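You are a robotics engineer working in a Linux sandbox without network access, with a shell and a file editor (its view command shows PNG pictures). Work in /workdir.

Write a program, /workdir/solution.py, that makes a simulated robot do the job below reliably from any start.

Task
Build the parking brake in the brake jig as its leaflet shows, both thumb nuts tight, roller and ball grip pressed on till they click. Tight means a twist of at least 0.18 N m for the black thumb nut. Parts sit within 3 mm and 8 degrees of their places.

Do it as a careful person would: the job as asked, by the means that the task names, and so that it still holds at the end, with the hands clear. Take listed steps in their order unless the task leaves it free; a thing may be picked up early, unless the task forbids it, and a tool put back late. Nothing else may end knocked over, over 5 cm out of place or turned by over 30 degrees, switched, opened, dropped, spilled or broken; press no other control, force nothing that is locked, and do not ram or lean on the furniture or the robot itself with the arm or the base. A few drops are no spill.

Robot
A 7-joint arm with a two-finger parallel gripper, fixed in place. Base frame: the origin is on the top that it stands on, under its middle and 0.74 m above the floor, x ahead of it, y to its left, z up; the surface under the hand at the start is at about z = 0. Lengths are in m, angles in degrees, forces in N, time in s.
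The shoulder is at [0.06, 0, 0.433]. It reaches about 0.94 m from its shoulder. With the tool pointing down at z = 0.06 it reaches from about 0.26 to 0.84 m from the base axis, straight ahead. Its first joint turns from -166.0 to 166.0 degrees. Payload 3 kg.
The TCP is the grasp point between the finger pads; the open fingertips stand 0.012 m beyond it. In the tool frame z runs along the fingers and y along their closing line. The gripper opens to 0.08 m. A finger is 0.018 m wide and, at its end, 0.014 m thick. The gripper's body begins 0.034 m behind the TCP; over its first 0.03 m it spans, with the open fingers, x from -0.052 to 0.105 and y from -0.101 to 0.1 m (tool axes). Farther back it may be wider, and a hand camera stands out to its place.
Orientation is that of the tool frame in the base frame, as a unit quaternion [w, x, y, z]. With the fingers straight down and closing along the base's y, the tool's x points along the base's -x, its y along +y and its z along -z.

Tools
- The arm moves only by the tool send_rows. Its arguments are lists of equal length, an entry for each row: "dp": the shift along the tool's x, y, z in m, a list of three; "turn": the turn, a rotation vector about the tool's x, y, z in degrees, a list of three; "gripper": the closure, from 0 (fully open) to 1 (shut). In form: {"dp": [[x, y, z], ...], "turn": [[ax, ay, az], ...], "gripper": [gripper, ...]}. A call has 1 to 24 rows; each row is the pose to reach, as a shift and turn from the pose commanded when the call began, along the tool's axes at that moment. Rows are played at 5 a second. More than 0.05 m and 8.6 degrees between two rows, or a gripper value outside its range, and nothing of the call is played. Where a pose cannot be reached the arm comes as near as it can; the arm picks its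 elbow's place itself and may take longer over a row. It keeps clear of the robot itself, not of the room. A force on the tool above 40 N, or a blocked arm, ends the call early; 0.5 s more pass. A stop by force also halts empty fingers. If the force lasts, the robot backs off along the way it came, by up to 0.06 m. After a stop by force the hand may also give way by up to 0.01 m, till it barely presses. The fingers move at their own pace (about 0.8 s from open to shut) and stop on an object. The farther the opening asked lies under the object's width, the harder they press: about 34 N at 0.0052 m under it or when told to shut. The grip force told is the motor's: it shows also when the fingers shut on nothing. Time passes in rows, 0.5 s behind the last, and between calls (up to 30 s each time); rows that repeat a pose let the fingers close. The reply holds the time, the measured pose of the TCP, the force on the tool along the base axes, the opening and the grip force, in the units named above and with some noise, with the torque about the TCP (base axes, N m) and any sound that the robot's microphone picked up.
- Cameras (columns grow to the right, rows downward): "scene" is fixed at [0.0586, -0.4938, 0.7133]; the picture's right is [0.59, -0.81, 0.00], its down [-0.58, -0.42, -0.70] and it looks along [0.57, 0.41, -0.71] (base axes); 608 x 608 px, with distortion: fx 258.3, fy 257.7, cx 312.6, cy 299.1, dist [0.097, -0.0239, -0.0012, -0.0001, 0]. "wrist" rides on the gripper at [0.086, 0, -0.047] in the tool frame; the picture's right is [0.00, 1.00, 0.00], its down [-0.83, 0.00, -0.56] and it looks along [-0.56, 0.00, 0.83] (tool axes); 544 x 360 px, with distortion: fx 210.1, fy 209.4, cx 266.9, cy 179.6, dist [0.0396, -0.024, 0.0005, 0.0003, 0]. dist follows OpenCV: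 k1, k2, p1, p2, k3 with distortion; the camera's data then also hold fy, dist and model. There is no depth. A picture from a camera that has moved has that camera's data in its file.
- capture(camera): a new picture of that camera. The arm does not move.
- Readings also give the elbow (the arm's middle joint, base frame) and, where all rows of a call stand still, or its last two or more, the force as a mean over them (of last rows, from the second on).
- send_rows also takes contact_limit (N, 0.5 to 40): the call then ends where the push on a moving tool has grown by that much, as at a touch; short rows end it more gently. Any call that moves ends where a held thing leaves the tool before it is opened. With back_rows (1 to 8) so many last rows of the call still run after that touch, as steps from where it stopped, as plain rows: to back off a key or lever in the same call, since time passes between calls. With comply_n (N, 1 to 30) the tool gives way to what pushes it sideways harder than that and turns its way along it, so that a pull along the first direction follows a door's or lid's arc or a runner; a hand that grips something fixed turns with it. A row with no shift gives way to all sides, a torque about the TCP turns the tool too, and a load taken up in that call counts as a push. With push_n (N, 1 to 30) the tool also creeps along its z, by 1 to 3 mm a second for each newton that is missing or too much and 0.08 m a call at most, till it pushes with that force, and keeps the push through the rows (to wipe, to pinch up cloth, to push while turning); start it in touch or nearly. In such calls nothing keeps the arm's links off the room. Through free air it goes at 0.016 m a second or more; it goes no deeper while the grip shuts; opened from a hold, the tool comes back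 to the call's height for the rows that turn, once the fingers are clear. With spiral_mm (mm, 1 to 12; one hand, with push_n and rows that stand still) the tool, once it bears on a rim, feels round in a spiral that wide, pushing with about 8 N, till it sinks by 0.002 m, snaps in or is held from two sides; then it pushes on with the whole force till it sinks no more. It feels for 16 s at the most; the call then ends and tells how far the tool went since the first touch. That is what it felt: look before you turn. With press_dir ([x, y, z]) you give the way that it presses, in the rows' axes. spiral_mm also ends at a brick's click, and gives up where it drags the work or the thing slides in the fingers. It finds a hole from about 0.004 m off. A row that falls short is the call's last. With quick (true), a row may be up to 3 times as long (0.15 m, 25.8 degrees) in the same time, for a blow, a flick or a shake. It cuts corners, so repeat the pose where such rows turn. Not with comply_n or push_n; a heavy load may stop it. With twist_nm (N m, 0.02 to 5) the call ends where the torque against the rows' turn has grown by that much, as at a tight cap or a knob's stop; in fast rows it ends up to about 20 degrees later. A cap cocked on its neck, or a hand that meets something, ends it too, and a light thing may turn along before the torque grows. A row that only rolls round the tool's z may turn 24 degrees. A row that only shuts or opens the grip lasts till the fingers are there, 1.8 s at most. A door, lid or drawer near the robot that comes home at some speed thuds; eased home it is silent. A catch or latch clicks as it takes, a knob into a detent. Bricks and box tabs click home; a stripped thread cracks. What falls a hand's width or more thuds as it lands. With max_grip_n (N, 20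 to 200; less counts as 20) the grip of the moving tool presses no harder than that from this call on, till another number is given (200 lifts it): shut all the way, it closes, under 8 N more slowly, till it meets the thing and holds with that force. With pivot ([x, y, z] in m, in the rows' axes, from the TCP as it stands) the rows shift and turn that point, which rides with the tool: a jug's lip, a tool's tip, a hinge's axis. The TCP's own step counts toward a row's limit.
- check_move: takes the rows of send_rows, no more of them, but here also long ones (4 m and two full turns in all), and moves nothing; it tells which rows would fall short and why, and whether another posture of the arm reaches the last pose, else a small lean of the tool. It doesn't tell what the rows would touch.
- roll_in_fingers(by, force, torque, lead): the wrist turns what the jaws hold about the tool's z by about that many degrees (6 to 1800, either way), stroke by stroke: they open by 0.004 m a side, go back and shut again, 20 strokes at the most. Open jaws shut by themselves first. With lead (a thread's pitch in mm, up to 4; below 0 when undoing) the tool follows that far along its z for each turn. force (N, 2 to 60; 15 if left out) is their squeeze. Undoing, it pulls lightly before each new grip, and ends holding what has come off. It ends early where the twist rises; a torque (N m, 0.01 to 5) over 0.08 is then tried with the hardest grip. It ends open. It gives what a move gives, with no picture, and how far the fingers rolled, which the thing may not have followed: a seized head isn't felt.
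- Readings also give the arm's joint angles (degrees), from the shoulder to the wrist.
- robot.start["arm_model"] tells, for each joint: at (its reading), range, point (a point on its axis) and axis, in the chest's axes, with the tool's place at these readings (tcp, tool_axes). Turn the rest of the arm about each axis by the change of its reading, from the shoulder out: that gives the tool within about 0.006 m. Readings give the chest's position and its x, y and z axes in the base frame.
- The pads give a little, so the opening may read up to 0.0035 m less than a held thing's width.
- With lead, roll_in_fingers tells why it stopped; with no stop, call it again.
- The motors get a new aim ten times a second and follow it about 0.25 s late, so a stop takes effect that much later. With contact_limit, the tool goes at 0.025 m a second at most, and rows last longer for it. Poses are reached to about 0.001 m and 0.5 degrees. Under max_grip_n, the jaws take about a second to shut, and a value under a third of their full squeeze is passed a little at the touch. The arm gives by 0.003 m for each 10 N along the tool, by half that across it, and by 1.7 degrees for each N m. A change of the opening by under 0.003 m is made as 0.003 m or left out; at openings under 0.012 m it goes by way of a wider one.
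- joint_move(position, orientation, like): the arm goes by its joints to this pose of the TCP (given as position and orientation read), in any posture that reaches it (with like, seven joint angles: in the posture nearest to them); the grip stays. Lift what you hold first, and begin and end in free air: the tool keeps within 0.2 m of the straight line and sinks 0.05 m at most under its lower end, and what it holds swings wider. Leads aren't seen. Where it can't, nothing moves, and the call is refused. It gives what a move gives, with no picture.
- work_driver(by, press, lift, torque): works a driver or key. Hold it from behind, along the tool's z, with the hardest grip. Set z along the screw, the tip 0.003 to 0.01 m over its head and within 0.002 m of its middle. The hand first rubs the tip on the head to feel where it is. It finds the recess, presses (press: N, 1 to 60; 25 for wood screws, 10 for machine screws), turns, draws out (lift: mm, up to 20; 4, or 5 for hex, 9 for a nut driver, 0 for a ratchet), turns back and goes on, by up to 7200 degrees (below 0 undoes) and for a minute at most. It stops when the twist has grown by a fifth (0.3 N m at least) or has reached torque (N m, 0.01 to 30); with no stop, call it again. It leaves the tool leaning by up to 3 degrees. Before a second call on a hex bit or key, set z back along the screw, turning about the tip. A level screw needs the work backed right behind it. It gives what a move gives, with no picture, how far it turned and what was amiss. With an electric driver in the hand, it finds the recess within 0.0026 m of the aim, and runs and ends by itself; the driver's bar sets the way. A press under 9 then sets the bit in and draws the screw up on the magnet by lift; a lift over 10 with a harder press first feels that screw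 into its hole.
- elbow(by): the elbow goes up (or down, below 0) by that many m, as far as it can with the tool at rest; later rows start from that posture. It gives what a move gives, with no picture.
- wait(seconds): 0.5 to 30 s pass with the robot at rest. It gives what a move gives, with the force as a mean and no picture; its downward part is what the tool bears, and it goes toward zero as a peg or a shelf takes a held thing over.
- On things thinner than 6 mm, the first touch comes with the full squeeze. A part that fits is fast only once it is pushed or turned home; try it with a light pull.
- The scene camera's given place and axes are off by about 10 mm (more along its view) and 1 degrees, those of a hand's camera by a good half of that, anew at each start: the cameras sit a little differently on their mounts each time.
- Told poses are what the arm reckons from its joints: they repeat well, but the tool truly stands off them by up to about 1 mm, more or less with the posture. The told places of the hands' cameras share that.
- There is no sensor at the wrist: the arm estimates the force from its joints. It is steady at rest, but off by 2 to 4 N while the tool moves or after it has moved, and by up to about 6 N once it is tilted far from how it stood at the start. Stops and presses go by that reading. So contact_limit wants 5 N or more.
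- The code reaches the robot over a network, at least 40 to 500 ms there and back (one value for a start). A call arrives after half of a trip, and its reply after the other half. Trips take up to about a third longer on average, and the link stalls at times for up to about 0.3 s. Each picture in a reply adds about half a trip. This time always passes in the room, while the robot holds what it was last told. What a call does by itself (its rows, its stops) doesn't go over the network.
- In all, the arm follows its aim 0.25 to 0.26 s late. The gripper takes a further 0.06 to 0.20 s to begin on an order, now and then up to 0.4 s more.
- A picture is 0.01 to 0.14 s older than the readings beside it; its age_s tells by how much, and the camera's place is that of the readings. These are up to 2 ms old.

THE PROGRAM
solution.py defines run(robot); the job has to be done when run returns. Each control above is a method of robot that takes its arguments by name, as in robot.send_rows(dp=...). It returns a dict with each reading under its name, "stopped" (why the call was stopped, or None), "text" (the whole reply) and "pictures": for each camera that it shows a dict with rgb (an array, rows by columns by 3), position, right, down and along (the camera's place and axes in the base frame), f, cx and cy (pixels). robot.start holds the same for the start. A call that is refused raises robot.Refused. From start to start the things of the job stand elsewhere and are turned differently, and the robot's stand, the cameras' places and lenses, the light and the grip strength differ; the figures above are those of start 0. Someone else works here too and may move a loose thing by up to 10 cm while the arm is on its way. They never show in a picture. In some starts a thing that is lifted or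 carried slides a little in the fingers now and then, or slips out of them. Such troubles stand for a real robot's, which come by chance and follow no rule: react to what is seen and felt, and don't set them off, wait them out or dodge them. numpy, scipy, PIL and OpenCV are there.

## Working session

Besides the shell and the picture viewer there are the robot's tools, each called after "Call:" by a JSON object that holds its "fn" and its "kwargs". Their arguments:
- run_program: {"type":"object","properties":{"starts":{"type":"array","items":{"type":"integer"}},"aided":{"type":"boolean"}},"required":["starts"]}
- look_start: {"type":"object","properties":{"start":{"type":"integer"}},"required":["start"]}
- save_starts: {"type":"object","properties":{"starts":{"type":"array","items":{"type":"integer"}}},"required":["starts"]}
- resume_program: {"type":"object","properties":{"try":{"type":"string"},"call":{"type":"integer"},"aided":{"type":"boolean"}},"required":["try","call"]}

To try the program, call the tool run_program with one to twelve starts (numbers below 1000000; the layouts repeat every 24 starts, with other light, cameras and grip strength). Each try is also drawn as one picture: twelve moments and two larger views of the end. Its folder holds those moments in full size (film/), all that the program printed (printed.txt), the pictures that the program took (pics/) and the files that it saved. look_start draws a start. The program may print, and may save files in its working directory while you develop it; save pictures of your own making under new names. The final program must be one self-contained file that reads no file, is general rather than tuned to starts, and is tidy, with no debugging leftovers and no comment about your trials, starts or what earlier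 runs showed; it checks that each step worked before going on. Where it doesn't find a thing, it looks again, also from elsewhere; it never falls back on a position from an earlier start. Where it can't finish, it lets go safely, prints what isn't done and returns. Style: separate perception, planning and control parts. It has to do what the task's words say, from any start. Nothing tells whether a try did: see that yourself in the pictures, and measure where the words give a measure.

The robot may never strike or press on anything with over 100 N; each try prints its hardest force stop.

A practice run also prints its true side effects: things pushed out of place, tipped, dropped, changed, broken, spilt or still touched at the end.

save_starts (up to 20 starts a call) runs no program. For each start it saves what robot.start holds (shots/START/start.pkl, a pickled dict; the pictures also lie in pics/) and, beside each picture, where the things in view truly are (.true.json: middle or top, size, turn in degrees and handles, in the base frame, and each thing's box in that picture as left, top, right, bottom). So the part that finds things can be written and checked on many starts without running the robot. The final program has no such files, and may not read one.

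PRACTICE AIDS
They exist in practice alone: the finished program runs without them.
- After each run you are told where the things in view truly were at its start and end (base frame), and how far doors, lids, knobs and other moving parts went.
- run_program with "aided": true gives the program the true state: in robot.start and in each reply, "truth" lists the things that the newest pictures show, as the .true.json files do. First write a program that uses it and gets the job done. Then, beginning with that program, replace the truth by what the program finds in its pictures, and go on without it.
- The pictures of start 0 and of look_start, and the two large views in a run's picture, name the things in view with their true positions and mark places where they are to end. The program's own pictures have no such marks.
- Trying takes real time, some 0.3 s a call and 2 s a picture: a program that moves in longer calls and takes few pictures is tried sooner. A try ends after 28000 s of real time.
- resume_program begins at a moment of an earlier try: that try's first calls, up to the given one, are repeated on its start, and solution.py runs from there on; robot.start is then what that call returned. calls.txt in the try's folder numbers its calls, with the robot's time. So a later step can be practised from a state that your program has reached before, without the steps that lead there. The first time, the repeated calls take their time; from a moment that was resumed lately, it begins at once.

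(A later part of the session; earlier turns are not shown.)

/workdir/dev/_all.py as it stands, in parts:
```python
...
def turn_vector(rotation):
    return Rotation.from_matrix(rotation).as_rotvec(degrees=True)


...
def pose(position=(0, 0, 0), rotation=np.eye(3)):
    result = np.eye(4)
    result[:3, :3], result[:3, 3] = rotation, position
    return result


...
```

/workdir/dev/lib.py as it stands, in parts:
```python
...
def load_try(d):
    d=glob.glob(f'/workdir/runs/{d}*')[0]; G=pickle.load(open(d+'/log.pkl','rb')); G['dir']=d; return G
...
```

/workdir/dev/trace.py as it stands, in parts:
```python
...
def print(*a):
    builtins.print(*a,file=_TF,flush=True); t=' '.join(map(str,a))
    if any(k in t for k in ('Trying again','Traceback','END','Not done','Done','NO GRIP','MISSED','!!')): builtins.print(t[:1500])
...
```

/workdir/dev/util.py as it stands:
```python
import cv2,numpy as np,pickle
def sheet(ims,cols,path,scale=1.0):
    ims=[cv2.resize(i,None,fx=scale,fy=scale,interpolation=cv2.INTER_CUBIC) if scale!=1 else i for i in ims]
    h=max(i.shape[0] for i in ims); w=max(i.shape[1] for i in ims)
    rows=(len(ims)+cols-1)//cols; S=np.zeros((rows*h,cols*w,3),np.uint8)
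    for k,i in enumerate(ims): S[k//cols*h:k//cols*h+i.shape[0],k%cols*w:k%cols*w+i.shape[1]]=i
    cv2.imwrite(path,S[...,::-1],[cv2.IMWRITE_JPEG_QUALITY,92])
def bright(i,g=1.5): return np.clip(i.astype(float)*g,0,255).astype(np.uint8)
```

View /workdir/dev/v/a.png

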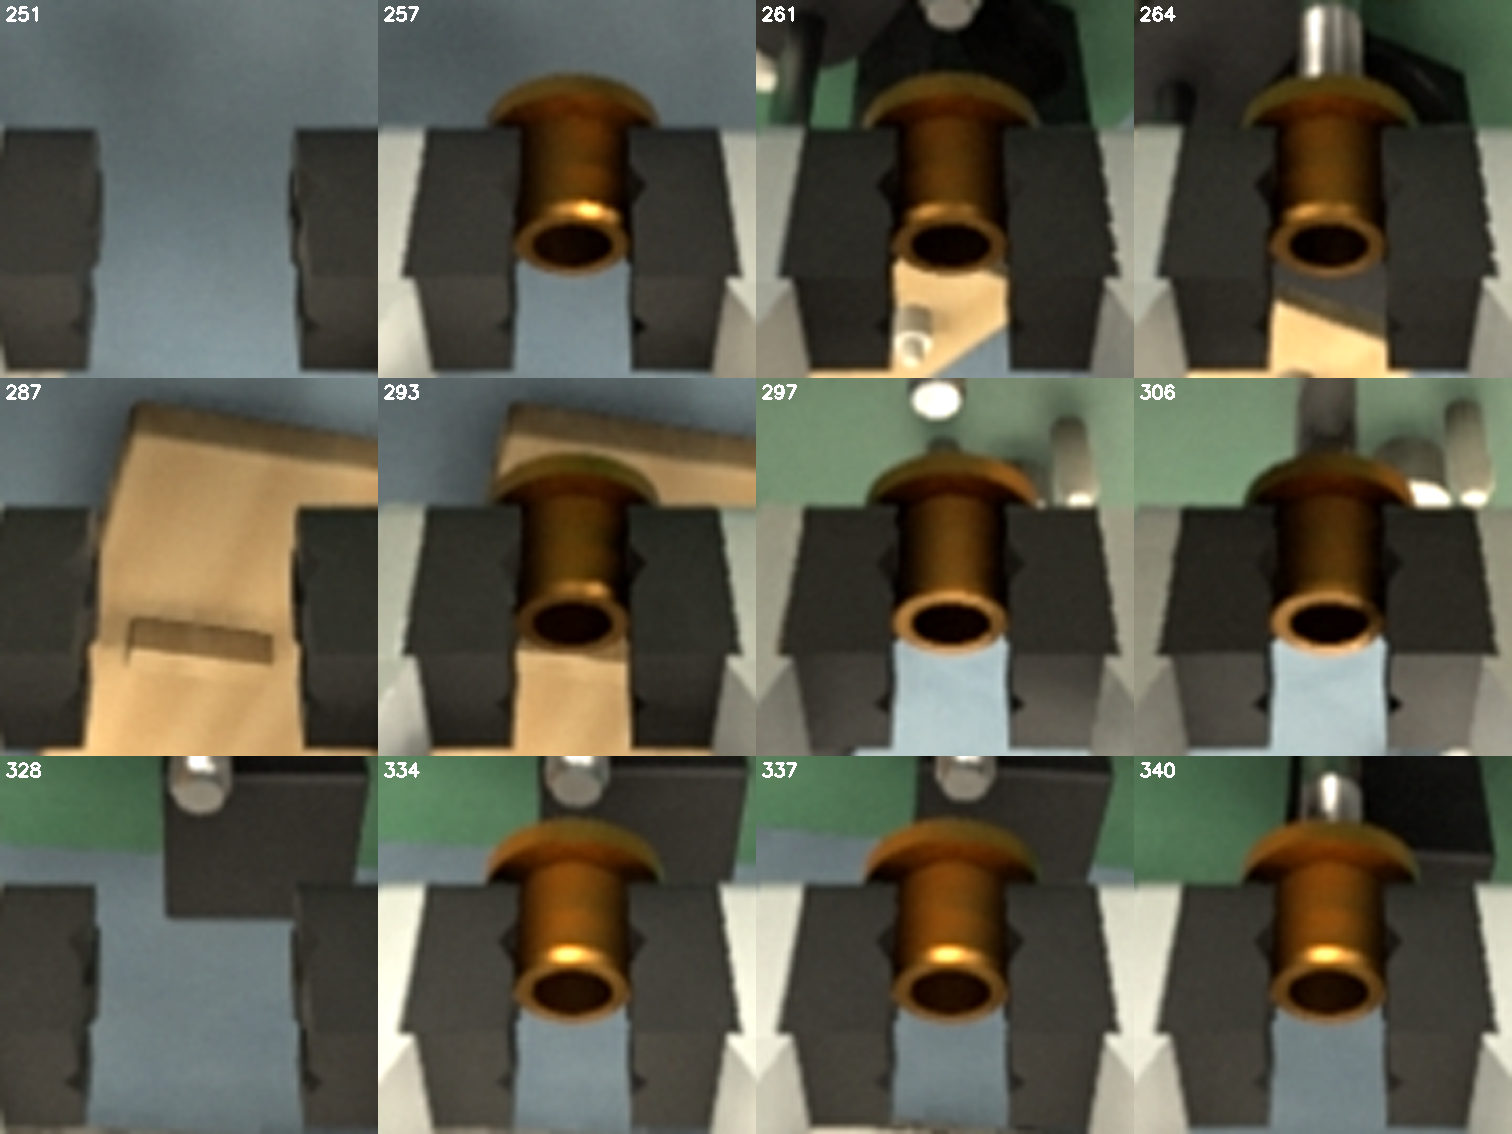

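```bash
cd /workdir/dev; cat > t28.py <<'E'
from lib import *
G=load_try(sys.argv[1]); C=None
def T(p,q): return pose(p,Rotation.from_quat([*q[1:],q[0]]).as_matrix())
for c in G['calls']:
    a,r=c['a'],c['r']
    if c['name']=='capture': continue
    M=T(r['position'],r['orientation']); step=''
    if c['name']=='joint_move': C=T(a['position'],a['orientation'])
    elif c['name']=='send_rows':
        C0=C; C=C@pose(a['dp'][-1],Rotation.from_rotvec(a['turn'][-1],degrees=True).as_matrix()); step=(C[:3,3]-C0[:3,3])*1000
    if int(sys.argv[2])<=c['n']<=int(sys.argv[3]): print(c['n'],c['name'][:5],'step',step,'err',(M[:3,3]-C[:3,3])*1000,turn_vector(M[:3,:3]@C[:3,:3].T),'F',np.array(r['force']),'STOP' if r['stopped'] else '',round(r['time'],1))
    if r['stopped']: C=M
E
python3 t28.py 015_start12 200 270; python3 t28.py 015_start12 370 390; python3 - <<'E'
import sys; sys.path.insert(0,'/workdir/dev')
from lib import *
G=load_try('015_start12')
for c in G['calls']:
    if c['n'] in (265,266): print(c['r']['text'][:1500]); print()
E
```

```text
200 send_ step [0. 0. 0.] err [-0.39  0.25  0.23] [ 0.04  0.14 -0.16] F [1.3 0.3 0.4]  395.7
201 joint step  err [-0.49  0.31 -0.14] [-0.11 -0.    0.19] F [ 1.1 -0.5  0.5]  397.1
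202 wait step  err [-0.39  0.31  0.06] [-0.    0.   -0.04] F [ 1.1 -0.8  0.5]  398.2
204 send_ step [ -0.14  -0.65 -39.63] err [ 0.24  0.26 -0.02] [-0.07  0.08 -0.18] F [ 0.5  1.2 -1.1]  401.0
205 send_ step [ -0.67  -0.18 -14.93] err [ 0.11 -0.06  0.51] [-0.16  0.2   0.21] F [-0.1  0.   0.2]  403.6
206 send_ step [0. 0. 0.] err [0.11 0.04 0.61] [-0.05  0.2   0.09] F [0.4 0.5 0.7]  405.1
207 send_ step [-0.19  0.07 54.37] err [-0.2  -0.02  0.13] [-0.02  0.2  -0.1 ] F [ 1.3  1.1 -3.6]  408.5
208 wait step  err [-0.3   0.08  0.03] [-0.02  0.2  -0.1 ] F [ 1.2  1.2 -3.6]  409.6
210 joint step  err [ 0.09 -0.81  0.11] [-0.05 -0.22  0.02] F [-0.4  1.9 -2.2]  411.3
211 joint step  err [-0.07 -0.53 -0.53] [-0.18 -0.06 -0.09] F [ 1.2  0.  -1.2]  412.8
212 wait step  err [ 0.13 -0.23  0.17] [-0.18 -0.06  0.02] F [ 0.7 -0.3 -1.6]  413.9
214 send_ step [ -1.38   0.03 -16.21] err [-0.08  0.24  0.18] [ 0.17 -0.01 -0.25] F [ 0.5  0.6 -1.9]  416.6
215 wait step  err [-0.08  0.24  0.28] [ 0.17 -0.01 -0.25] F [ 0.4  0.5 -1.8]  417.7
217 send_ step [-0.04 -0.24  0.28] err [-0.04  0.38  0.4 ] [-0.14 -0.13 -0.  ] F [-0.1  0.6 -1.8]  418.8
218 wait step  err [0.06 0.48 0.4 ] [-0.14 -0.13 -0.  ] F [-0.1  0.6 -1.8]  419.9
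220 send_ step [-0.04 -0.32  0.09] err [ 0.2  -0.4  -0.19] [ 0.1  -0.24  0.15] F [ 1.5  1.2 -0.9]  421.0
221 wait step  err [ 0.   -0.4  -0.19] [ 0.1  -0.13  0.15] F [ 1.3  1.2 -0.9]  422.1
223 send_ step [0.05 0.69 0.48] err [-0.25 -0.18 -0.07] [-0.23 -0.25 -0.18] F [ 1.3  0.2 -1.6]  423.3
224 wait step  err [-0.25  0.12  0.03] [-0.11 -0.25 -0.18] F [ 1.2  0.4 -1.6]  424.4
226 send_ step [ 0.18 -0.37 -0.44] err [-0.23  0.18 -0.04] [0.2  0.24 0.05] F [ 0.7  0.5 -1. ]  425.5
227 send_ step [  0.04  -0.11 -13.84] err [0.24 0.69 2.6 ] [ 0.06 -0.06  0.29] F [ 1.5 -0.4  2.5]  428.1
228 send_ step [0. 0. 0.] err [0.24 0.59 2.5 ] [0.06 0.05 0.29] F [ 1.9  0.  -0.6]  429.5
229 send_ step [-0.35  0.24 29.4 ] err [ 0.19 -0.14  0.5 ] [0.06 0.05 0.29] F [ 1.3  0.2 -0.9]  431.7
230 wait step  err [ 0.19 -0.14  0.2 ] [0.06 0.05 0.29] F [ 1.3  0.2 -1. ]  432.8
232 joint step  err [ 0.39 -0.51 -0.2 ] [0.18 0.16 0.02] F [ 0.4  1.  -0.5]  436.3
233 wait step  err [ 0.19 -0.21  0.1 ] [0.18 0.16 0.02] F [ 1.5  0.9 -0.7]  437.4
235 joint step  err [0.48 0.28 0.5 ] [-0.11 -0.01  0.01] F [ 0.4 -0.5 -0.7]  440.4
236 wait step  err [0.48 0.28 0.5 ] [-0.13  0.1  -0.1 ] F [ 0.2 -0.4 -0.8]  441.5
238 joint step  err [-0.07 -0.21  0.39] [-0.28 -0.2   0.32] F [ 1.2 -1.1 -0.5]  444.2
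239 wait step  err [-0.17 -0.51 -0.01] [-0.18 -0.22 -0.16] F [ 1.6  0.4 -0.8]  445.3
241 joint step  err [ 0.12 -0.31 -0.01] [ 0.23  0.12 -0.11] F [-0.4  0.9 -1.5]  449.9
242 wait step  err [ 0.02 -0.21 -0.01] [0.23 0.12 0.01] F [-0.3  0.9 -1.6]  451.0
244 joint step  err [ 0.14 -0.36 -0.1 ] [ 0.14 -0.11  0.17] F [-0.4  0.5  0. ]  454.8
245 joint step  err [-0.59 -0.25 -0.13] [-0.08 -0.1  -0.1 ] F [ 0.7 -1.1 -0.5]  458.4
246 wait step  err [-0.19 -0.05 -0.13] [ 0.07 -0.14 -0.1 ] F [ 1.3 -0.5 -0.6]  459.6
248 send_ step [0. 0. 0.] err [-0.19 -0.05 -0.03] [ 0.08 -0.15 -0.16] F [ 1.2 -0.5 -0.5]  465.0
249 joint step  err [0.13 0.16 0.06] [ 0.22 -0.06 -0.13] F [ 0.3  1.  -0.8]  467.9
250 wait step  err [0.13 0.36 0.06] [0.14 0.08 0.01] F [ 0.2  0.9 -0.9]  468.9
252 send_ step [ -0.98  -0.04 -40.12] err [ 0.21 -0.3  -0.33] [0.24 0.09 0.06] F [ 0.4  0.3 -1.1]  471.9
253 send_ step [ -0.5    0.71 -14.61] err [ 0.71 -0.21  0.18] [-0.09  0.1  -0.03] F [1.8 1.2 0.8]  474.5
254 send_ step [0. 0. 0.] err [ 0.71 -0.21  0.18] [-0.09  0.1  -0.03] F [1.8 1.3 0.8]  475.7
255 send_ step [-0.56 -0.1  54.49] err [-0.23 -0.61  0.29] [ 0.06  0.11 -0.01] F [ 0.8  0.9 -2.2]  479.1
256 wait step  err [-0.13 -0.51  0.19] [ 0.06  0.11 -0.01] F [ 0.8  1.  -2.3]  480.2
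258 joint step  err [0.12 0.33 0.06] [-0.15  0.34  0.03] F [ 0.2  0.  -0.8]  482.5
259 joint step  err [ 0.15 -0.42 -0.2 ] [-0.1  -0.13  0.29] F [ 0.9  0.1 -0.9]  484.4
260 wait step  err [ 0.35  0.38 -0.3 ] [ 0.01 -0.1   0.29] F [ 0.9  0.  -1.2]  485.5
262 send_ step [  0.03  -0.23 -16.21] err [0.12 0.01 0.41] [ 0.23 -0.31 -0.18] F [1.8 0.3 0.2]  488.2
263 wait step  err [ 0.02 -0.09  0.51] [ 0.23 -0.31 -0.29] F [1.8 0.4 0.2]  489.4
265 send_ step [ -0.2   -0.   -35.36] err [ 0.42  0.01 31.28] [ 0.36 -0.22 -0.29] F [ 0.9 -0.7  0. ] STOP 491.2
266 send_ step [0. 0. 0.] err [  1.2   0.5 -42.1] [-0.11 -0.03  0.33] F [ 0.9 -0.7  1.9] STOP 497.1
267 send_ step [0. 0. 0.] err [0. 0. 0.] [0. 0. 0.] F [ 0.4 -0.6  0.4]  498.1
268 send_ step [ 0.38  0.13 62.5 ] err [-0.28  0.27 -0.5 ] [ 0.  0. -0.] F [ 1.2 -0.1 -2. ]  501.9
269 wait step  err [-0.18  0.37 -0.6 ] [ 0.  0. -0.] F [ 1.2 -0.2 -2. ]  503.1
371 joint step  err [ 0.57 -0.05  0.49] [-0.02 -0.08 -0.11] F [ 0.  -0.5 -1.7]  720.2
372 wait step  err [0.37 0.05 0.29] [-0.02 -0.08 -0.11] F [ 0.  -0.5 -1.7]  721.3
374 send_ step [ -1.1   -1.4  -15.06] err [-0.03  0.05 -0.05] [-0.04  0.1  -0.11] F [-0.1  0.5  0.2]  723.8
375 wait step  err [-0.03  0.05  0.05] [-0.04  0.1  -0.11] F [-0.1  0.4  0.3]  724.9
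377 send_ step [0.43 0.37 0.13] err [-0.46 -0.31 -0.08] [-0.27  0.01 -0.11] F [-0.1  0.4  0.2]  726.0
378 wait step  err [-0.46 -0.31 -0.08] [-0.27  0.01 -0.11] F [-0.1  0.5  0.2]  727.1
380 send_ step [0.47 0.29 0.12] err [ 0.17  0.4  -0.3 ] [ 0.01 -0.15 -0.11] F [-0.1  0.8 -0.1]  728.2
381 wait step  err [ 0.27  0.2  -0.3 ] [ 0.01 -0.15 -0.11] F [-0.1  0.7 -0.1]  729.3
383 send_ step [-0.59 -0.44  0.11] err [-0.04  0.03  0.38] [ 0.24 -0.   -0.11] F [ 0.6  0.3 -0.6]  730.4
384 wait step  err [-0.24  0.13  0.38] [ 0.24 -0.   -0.11] F [ 0.4  0.2 -0.8]  731.4
386 send_ step [  0.2   -0.01 -35.81] err [ 0.16  0.44 30.99] [ 0.45  0.15 -0.11] F [ 0.9  1.  -0.3] STOP 733.5
387 send_ step [0. 0. 0.] err [ -0.3  -4.7 -42.3] [-0.39 -0.15 -0.5 ] F [ 1.1 -0.5  1.6] STOP 744.4
388 send_ step [0. 0. 0.] err [ 0.   0.  -0.1] [0. 0. 0.] F [1.5 0.  0.3]  745.5
389 send_ step [ 0.22 -0.19 62.5 ] err [0.18 0.19 0.1 ] [0. 0. 0.] F [ 0.4  0.9 -1.8]  749.2
390 wait step  err [ 0.18  0.29 -0.3 ] [0. 0. 0.] F [ 0.2  0.8 -1.8]  750.3
time: 491.2
position: [0.4112, 0.2889, 0.0797]
orientation: [-0.009, -0.272, 0.962, 0.003]
force: [0.9, -0.7, 0.0]
moment: [0.04, -0.06, 0.05]
finger_gap: 0.0114
gripper_force: 28.1
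joint angles: [37.3, 31.9, 1.6, 140.5, -0.8, 8.4, 7.8]
elbow: [0.2471, 0.146, 0.658]
joints allow a turn about the tool's z of: [160.0, -260.0]
chest position: [-0.0, 0.0001, 0.4329]
chest axes: [[1.0, 0.0, 0.0], [0.0, 1.0, 0.0], [0.0, 0.0, 1.0]]
stopped in row 5: the force on the tool changed by as much as was asked; the commanded pose now lies on the row's line, as far along as the tool got

time: 497.1
position: [0.4124, 0.2894, 0.0376]
orientation: [-0.009, -0.275, 0.962, 0.002]
force: [0.9, -0.7, 1.9]
mean force: [0.94, -0.05, 2.85]
moment: [-0.07, 0.05, 0.04]
finger_gap: 0.0114
gripper_force: 28.1
joint angles: [37.8, 39.6, 1.1, 136.8, -1.2, 4.6, 7.9]
elbow: [0.2679, 0.1638, 0.6239]
joints allow a turn about the tool's z of: [160.0, -270.0]
the tool went since the first touch: [0.0011, 0.0005, -0.042]
chest position: [-0.0, 0.0001, 0.4329]
chest axes: [[1.0, 0.0, 0.0], [0.0, 1.0, 0.0], [0.0, 0.0, 1.0]]
stopped in row 3: it sank and bears again, or is held from two sides; the commanded pose is now the measured one
```

```bash
cd /workdir/dev; cat > t29.py <<'E'
from lib import *
G=load_try(sys.argv[1])
for c in G['calls']:
    a,r=c['a'],c['r']
    if c['name']=='joint_move' and int(sys.argv[2])<=c['n']<=int(sys.argv[3]): print(c['n'],np.array(a['position']),np.round(a['like']),'got',np.round(np.array(r['joint angles'])-a['like']) if np.abs(np.array(r['joint angles'])-a['like']).max()>3 else '',round(r['time']))
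E
python3 t29.py 015_start12 60 110; python3 t29.py 015_start13 20 60; tail -3 ../runs/015_start13/calls.txt; python3 -c "
import pickle;print(pickle.load(open('/workdir/shots/12/start.pkl','rb'))['arm_model']['range'])"
```

```text
60 [0.54 0.1  0.21] [ 13.  18.   1. 127.  -7.  51. -12.] got  92
63 [0.73 0.11 0.21] [ 15.  44.  -3.  84. -12.  64. -42.] got  95
66 [0.66 0.19 0.14] [ 14.  39.   3. 110.  -0.  29. -43.] got  106
69 [0.66 0.19 0.14] [ 27.  41.  -9. 107.   6.  34. 106.] got  112
72 [0.67 0.19 0.13] [ 18.  43.  -2. 101.   6.  41. -18.] got  117
73 [0.68 0.18 0.13] [   9.   45.    6.   96.    6.   48. -140.] got  120
76 [0.66 0.24 0.13] [ 10.  43.  11. 106.  10.  29. -80.] got  131
79 [0.69 0.26 0.13] [  19.   52.    3.   81.    3.   58. -160.] got  135
82 [0.56 0.2  0.14] [ 23.  29.  -1. 130.  -2.  18.  24.] got  152
85 [0.55 0.24 0.13] [ 11.  31.  14. 133.   5.   7. -43.] got  168
88 [0.51 0.22 0.29] [ 41.   1. -15. 143.  17.  26. -49.] got [-5.  0.  5. -0. -1. -0.  1.] 178
89 [0.05 0.31 0.13] [ 66.  13.  14. 167. -33.   1. -67.] got  181
92 [0.05 0.31 0.13] [ 98.  13. -13. 167. -37.  -1.  92.] got [ 3. -0. -2.  1.  5. -1. -4.] 187
95 [0.05 0.31 0.13] [ 88.  12.  -3. 167. -28.   2. -37.] got [-2.  0.  1. -1. -4.  0.  3.] 192
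96 [0.05 0.32 0.13] [  76.   12.    9.  166.  -24.    5. -162.] got [-3.  0.  2. -1. -5.  1.  4.] 196
99 [0.01 0.27 0.12] [  29.   26.   46.  164.  -75.   17. -126.] got  230
100 [0.06 0.36 0.21] [ -16.   39.   82.  162. -122.   28.  -96.] got  232
103 [0.06 0.45 0.3 ] [ -20.   25.   98.  153.  -82.   17. -120.] got  235
104 [0.22 0.45 0.22] [ 22.  18.  50. 137. -41.  41. -57.] got  238
105 [0.26 0.46 0.3 ] [ 63.  11.   3. 122.   1.  65.   5.] got  240
106 [0.25 0.43 0.21] [ 62.  17.   4. 130.   1.  51.   5.] got  241
109 [0.43 0.43 0.21] [ 48.  29.   2. 108.  -5.  59.  -7.] got  244
22 [0.34 0.22 0.22] [ 37.  -5.   1. 164.  -5.  22. -48.] got [-6. -0.  6.  0.  2. -1. -1.] 36
25 [0.48 0.13 0.22] [ 22.  12.  -3. 137.  -4.  49.  -8.] got  39
28 [0.61 0.01 0.22] [  7.  26.  -4. 115.  -8.  55. -22.] got  42
31 [ 0.73 -0.11  0.21] [ -0.  42.  -7.  89. -13.  57. -58.] got  44
34 [ 0.84 -0.24  0.21] [ -11.   59.   -7.   62.   -9.   47. -128.] got  48
37 [ 0.74 -0.35  0.21] [-19.  58.  -7.  61. -12.  64. -78.] got  52
40 [ 0.63 -0.24  0.21] [-18.  36.  -4.  97.  -5.  63. -19.] got  55
43 [0.37 0.01 0.22] [ -4.  -5.   6. 161.   2.  42.   0.] got  59
46 [0.27 0.16 0.21] [ 38.  -5.  -2. 162.   4.  51.   4.] got  62
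49 [0.43 0.03 0.24] [ 46. -13. -39. 165.  74.  12.  38.] got  66
47 63.1 s wait
48 63.1 s capture
49 65.6 s joint_move
[[-164.0, 164.0], [-99.0, 99.0], [-164.0, 164.0], [6.0, 174.0], [-164.0, 164.0], [-33.0, 179.0], [-209.0, 119.0]]
```

```bash
cd /workdir; ls; ls src dev; wc -l src/*.py
```

```text
dev
pics
runs
shots
solution.py
src
start0
dev:
_all.py
ba.py
ba1.pkl
ba1.py
ba1_keep.pkl
ba2.py
ba2b.py
ba3.py
ba_014_start5.pkl
ba_015_start12.pkl
boards.pkl
cal.pkl
e1.py
e2.py
e3.py
e4.py
e5.py
e6.py
e7.py
fake.py
fit0.py
jig.pkl
jig2.pkl
jig3.pkl
lib.py
lib0.py
m1.py
m2.py
m3.py
m4.py
m5.py
m6.py
m7.py
mk.sh
o1.txt
o2.txt
old_kinematics.txt
p1.py
p2.py
r1.sh
s1.py
s2.py
s3.py
s4.py
s5.py
s6.py
s7.py
s8.py
stats.pkl
t1.py
t10.py
t11.py
t12.py
t13.py
t14.py
t15.py
t16.py
t17.py
t18.py
t19.py
t2.py
t20.py
t21.py
t22.py
t23.py
t24.py
t25.py
t26.py
t27.py
t28.py
t29.py
t3.py
t4.py
t5.py
t6.py
t7.py
t8.py
t9.py
trace.py
util.py
v
w24.pkl
w25.pkl
w26.pkl
w27.pkl
w28.pkl
w29.pkl
w30.pkl
w31.pkl
w32.pkl
w33.pkl
w34.pkl
w35.pkl
w36.pkl
w37.pkl
w38.pkl
w39.pkl
w40.pkl
w41.pkl
w42.pkl
w43.pkl
w44.pkl
w45.pkl
w46.pkl
w47.pkl
w48.pkl
w49.pkl
w50.pkl
w51.pkl
w52.pkl
w53.pkl
w54.pkl
w55.pkl
w56.pkl
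w57.pkl
w58.pkl
w59.pkl
w63.pkl
w65.pkl
w67.pkl
w71.pkl
w74.pkl
w75.pkl
w79.pkl
w82.pkl

src:
a_geometry.py
b_shapes.py
c1_views.py
c2_search.py
c3_world.py
c4_checks.py
d1_kinematics.py
d2_room.py
d3_grips.py
d4_seats.py
e1_arm.py
f1_eyes.py
f2_hands.py
g_job.py
   261 src/a_geometry.py
   152 src/b_shapes.py
   212 src/c1_views.py
   224 src/c2_search.py
    56 src/c3_world.py
    56 src/c4_checks.py
    89 src/d1_kinematics.py
   148 src/d2_room.py
   203 src/d3_grips.py
    44 src/d4_seats.py
    75 src/e1_arm.py
   169 src/f1_eyes.py
   142 src/f2_hands.py
    89 src/g_job.py
  1920 total
```

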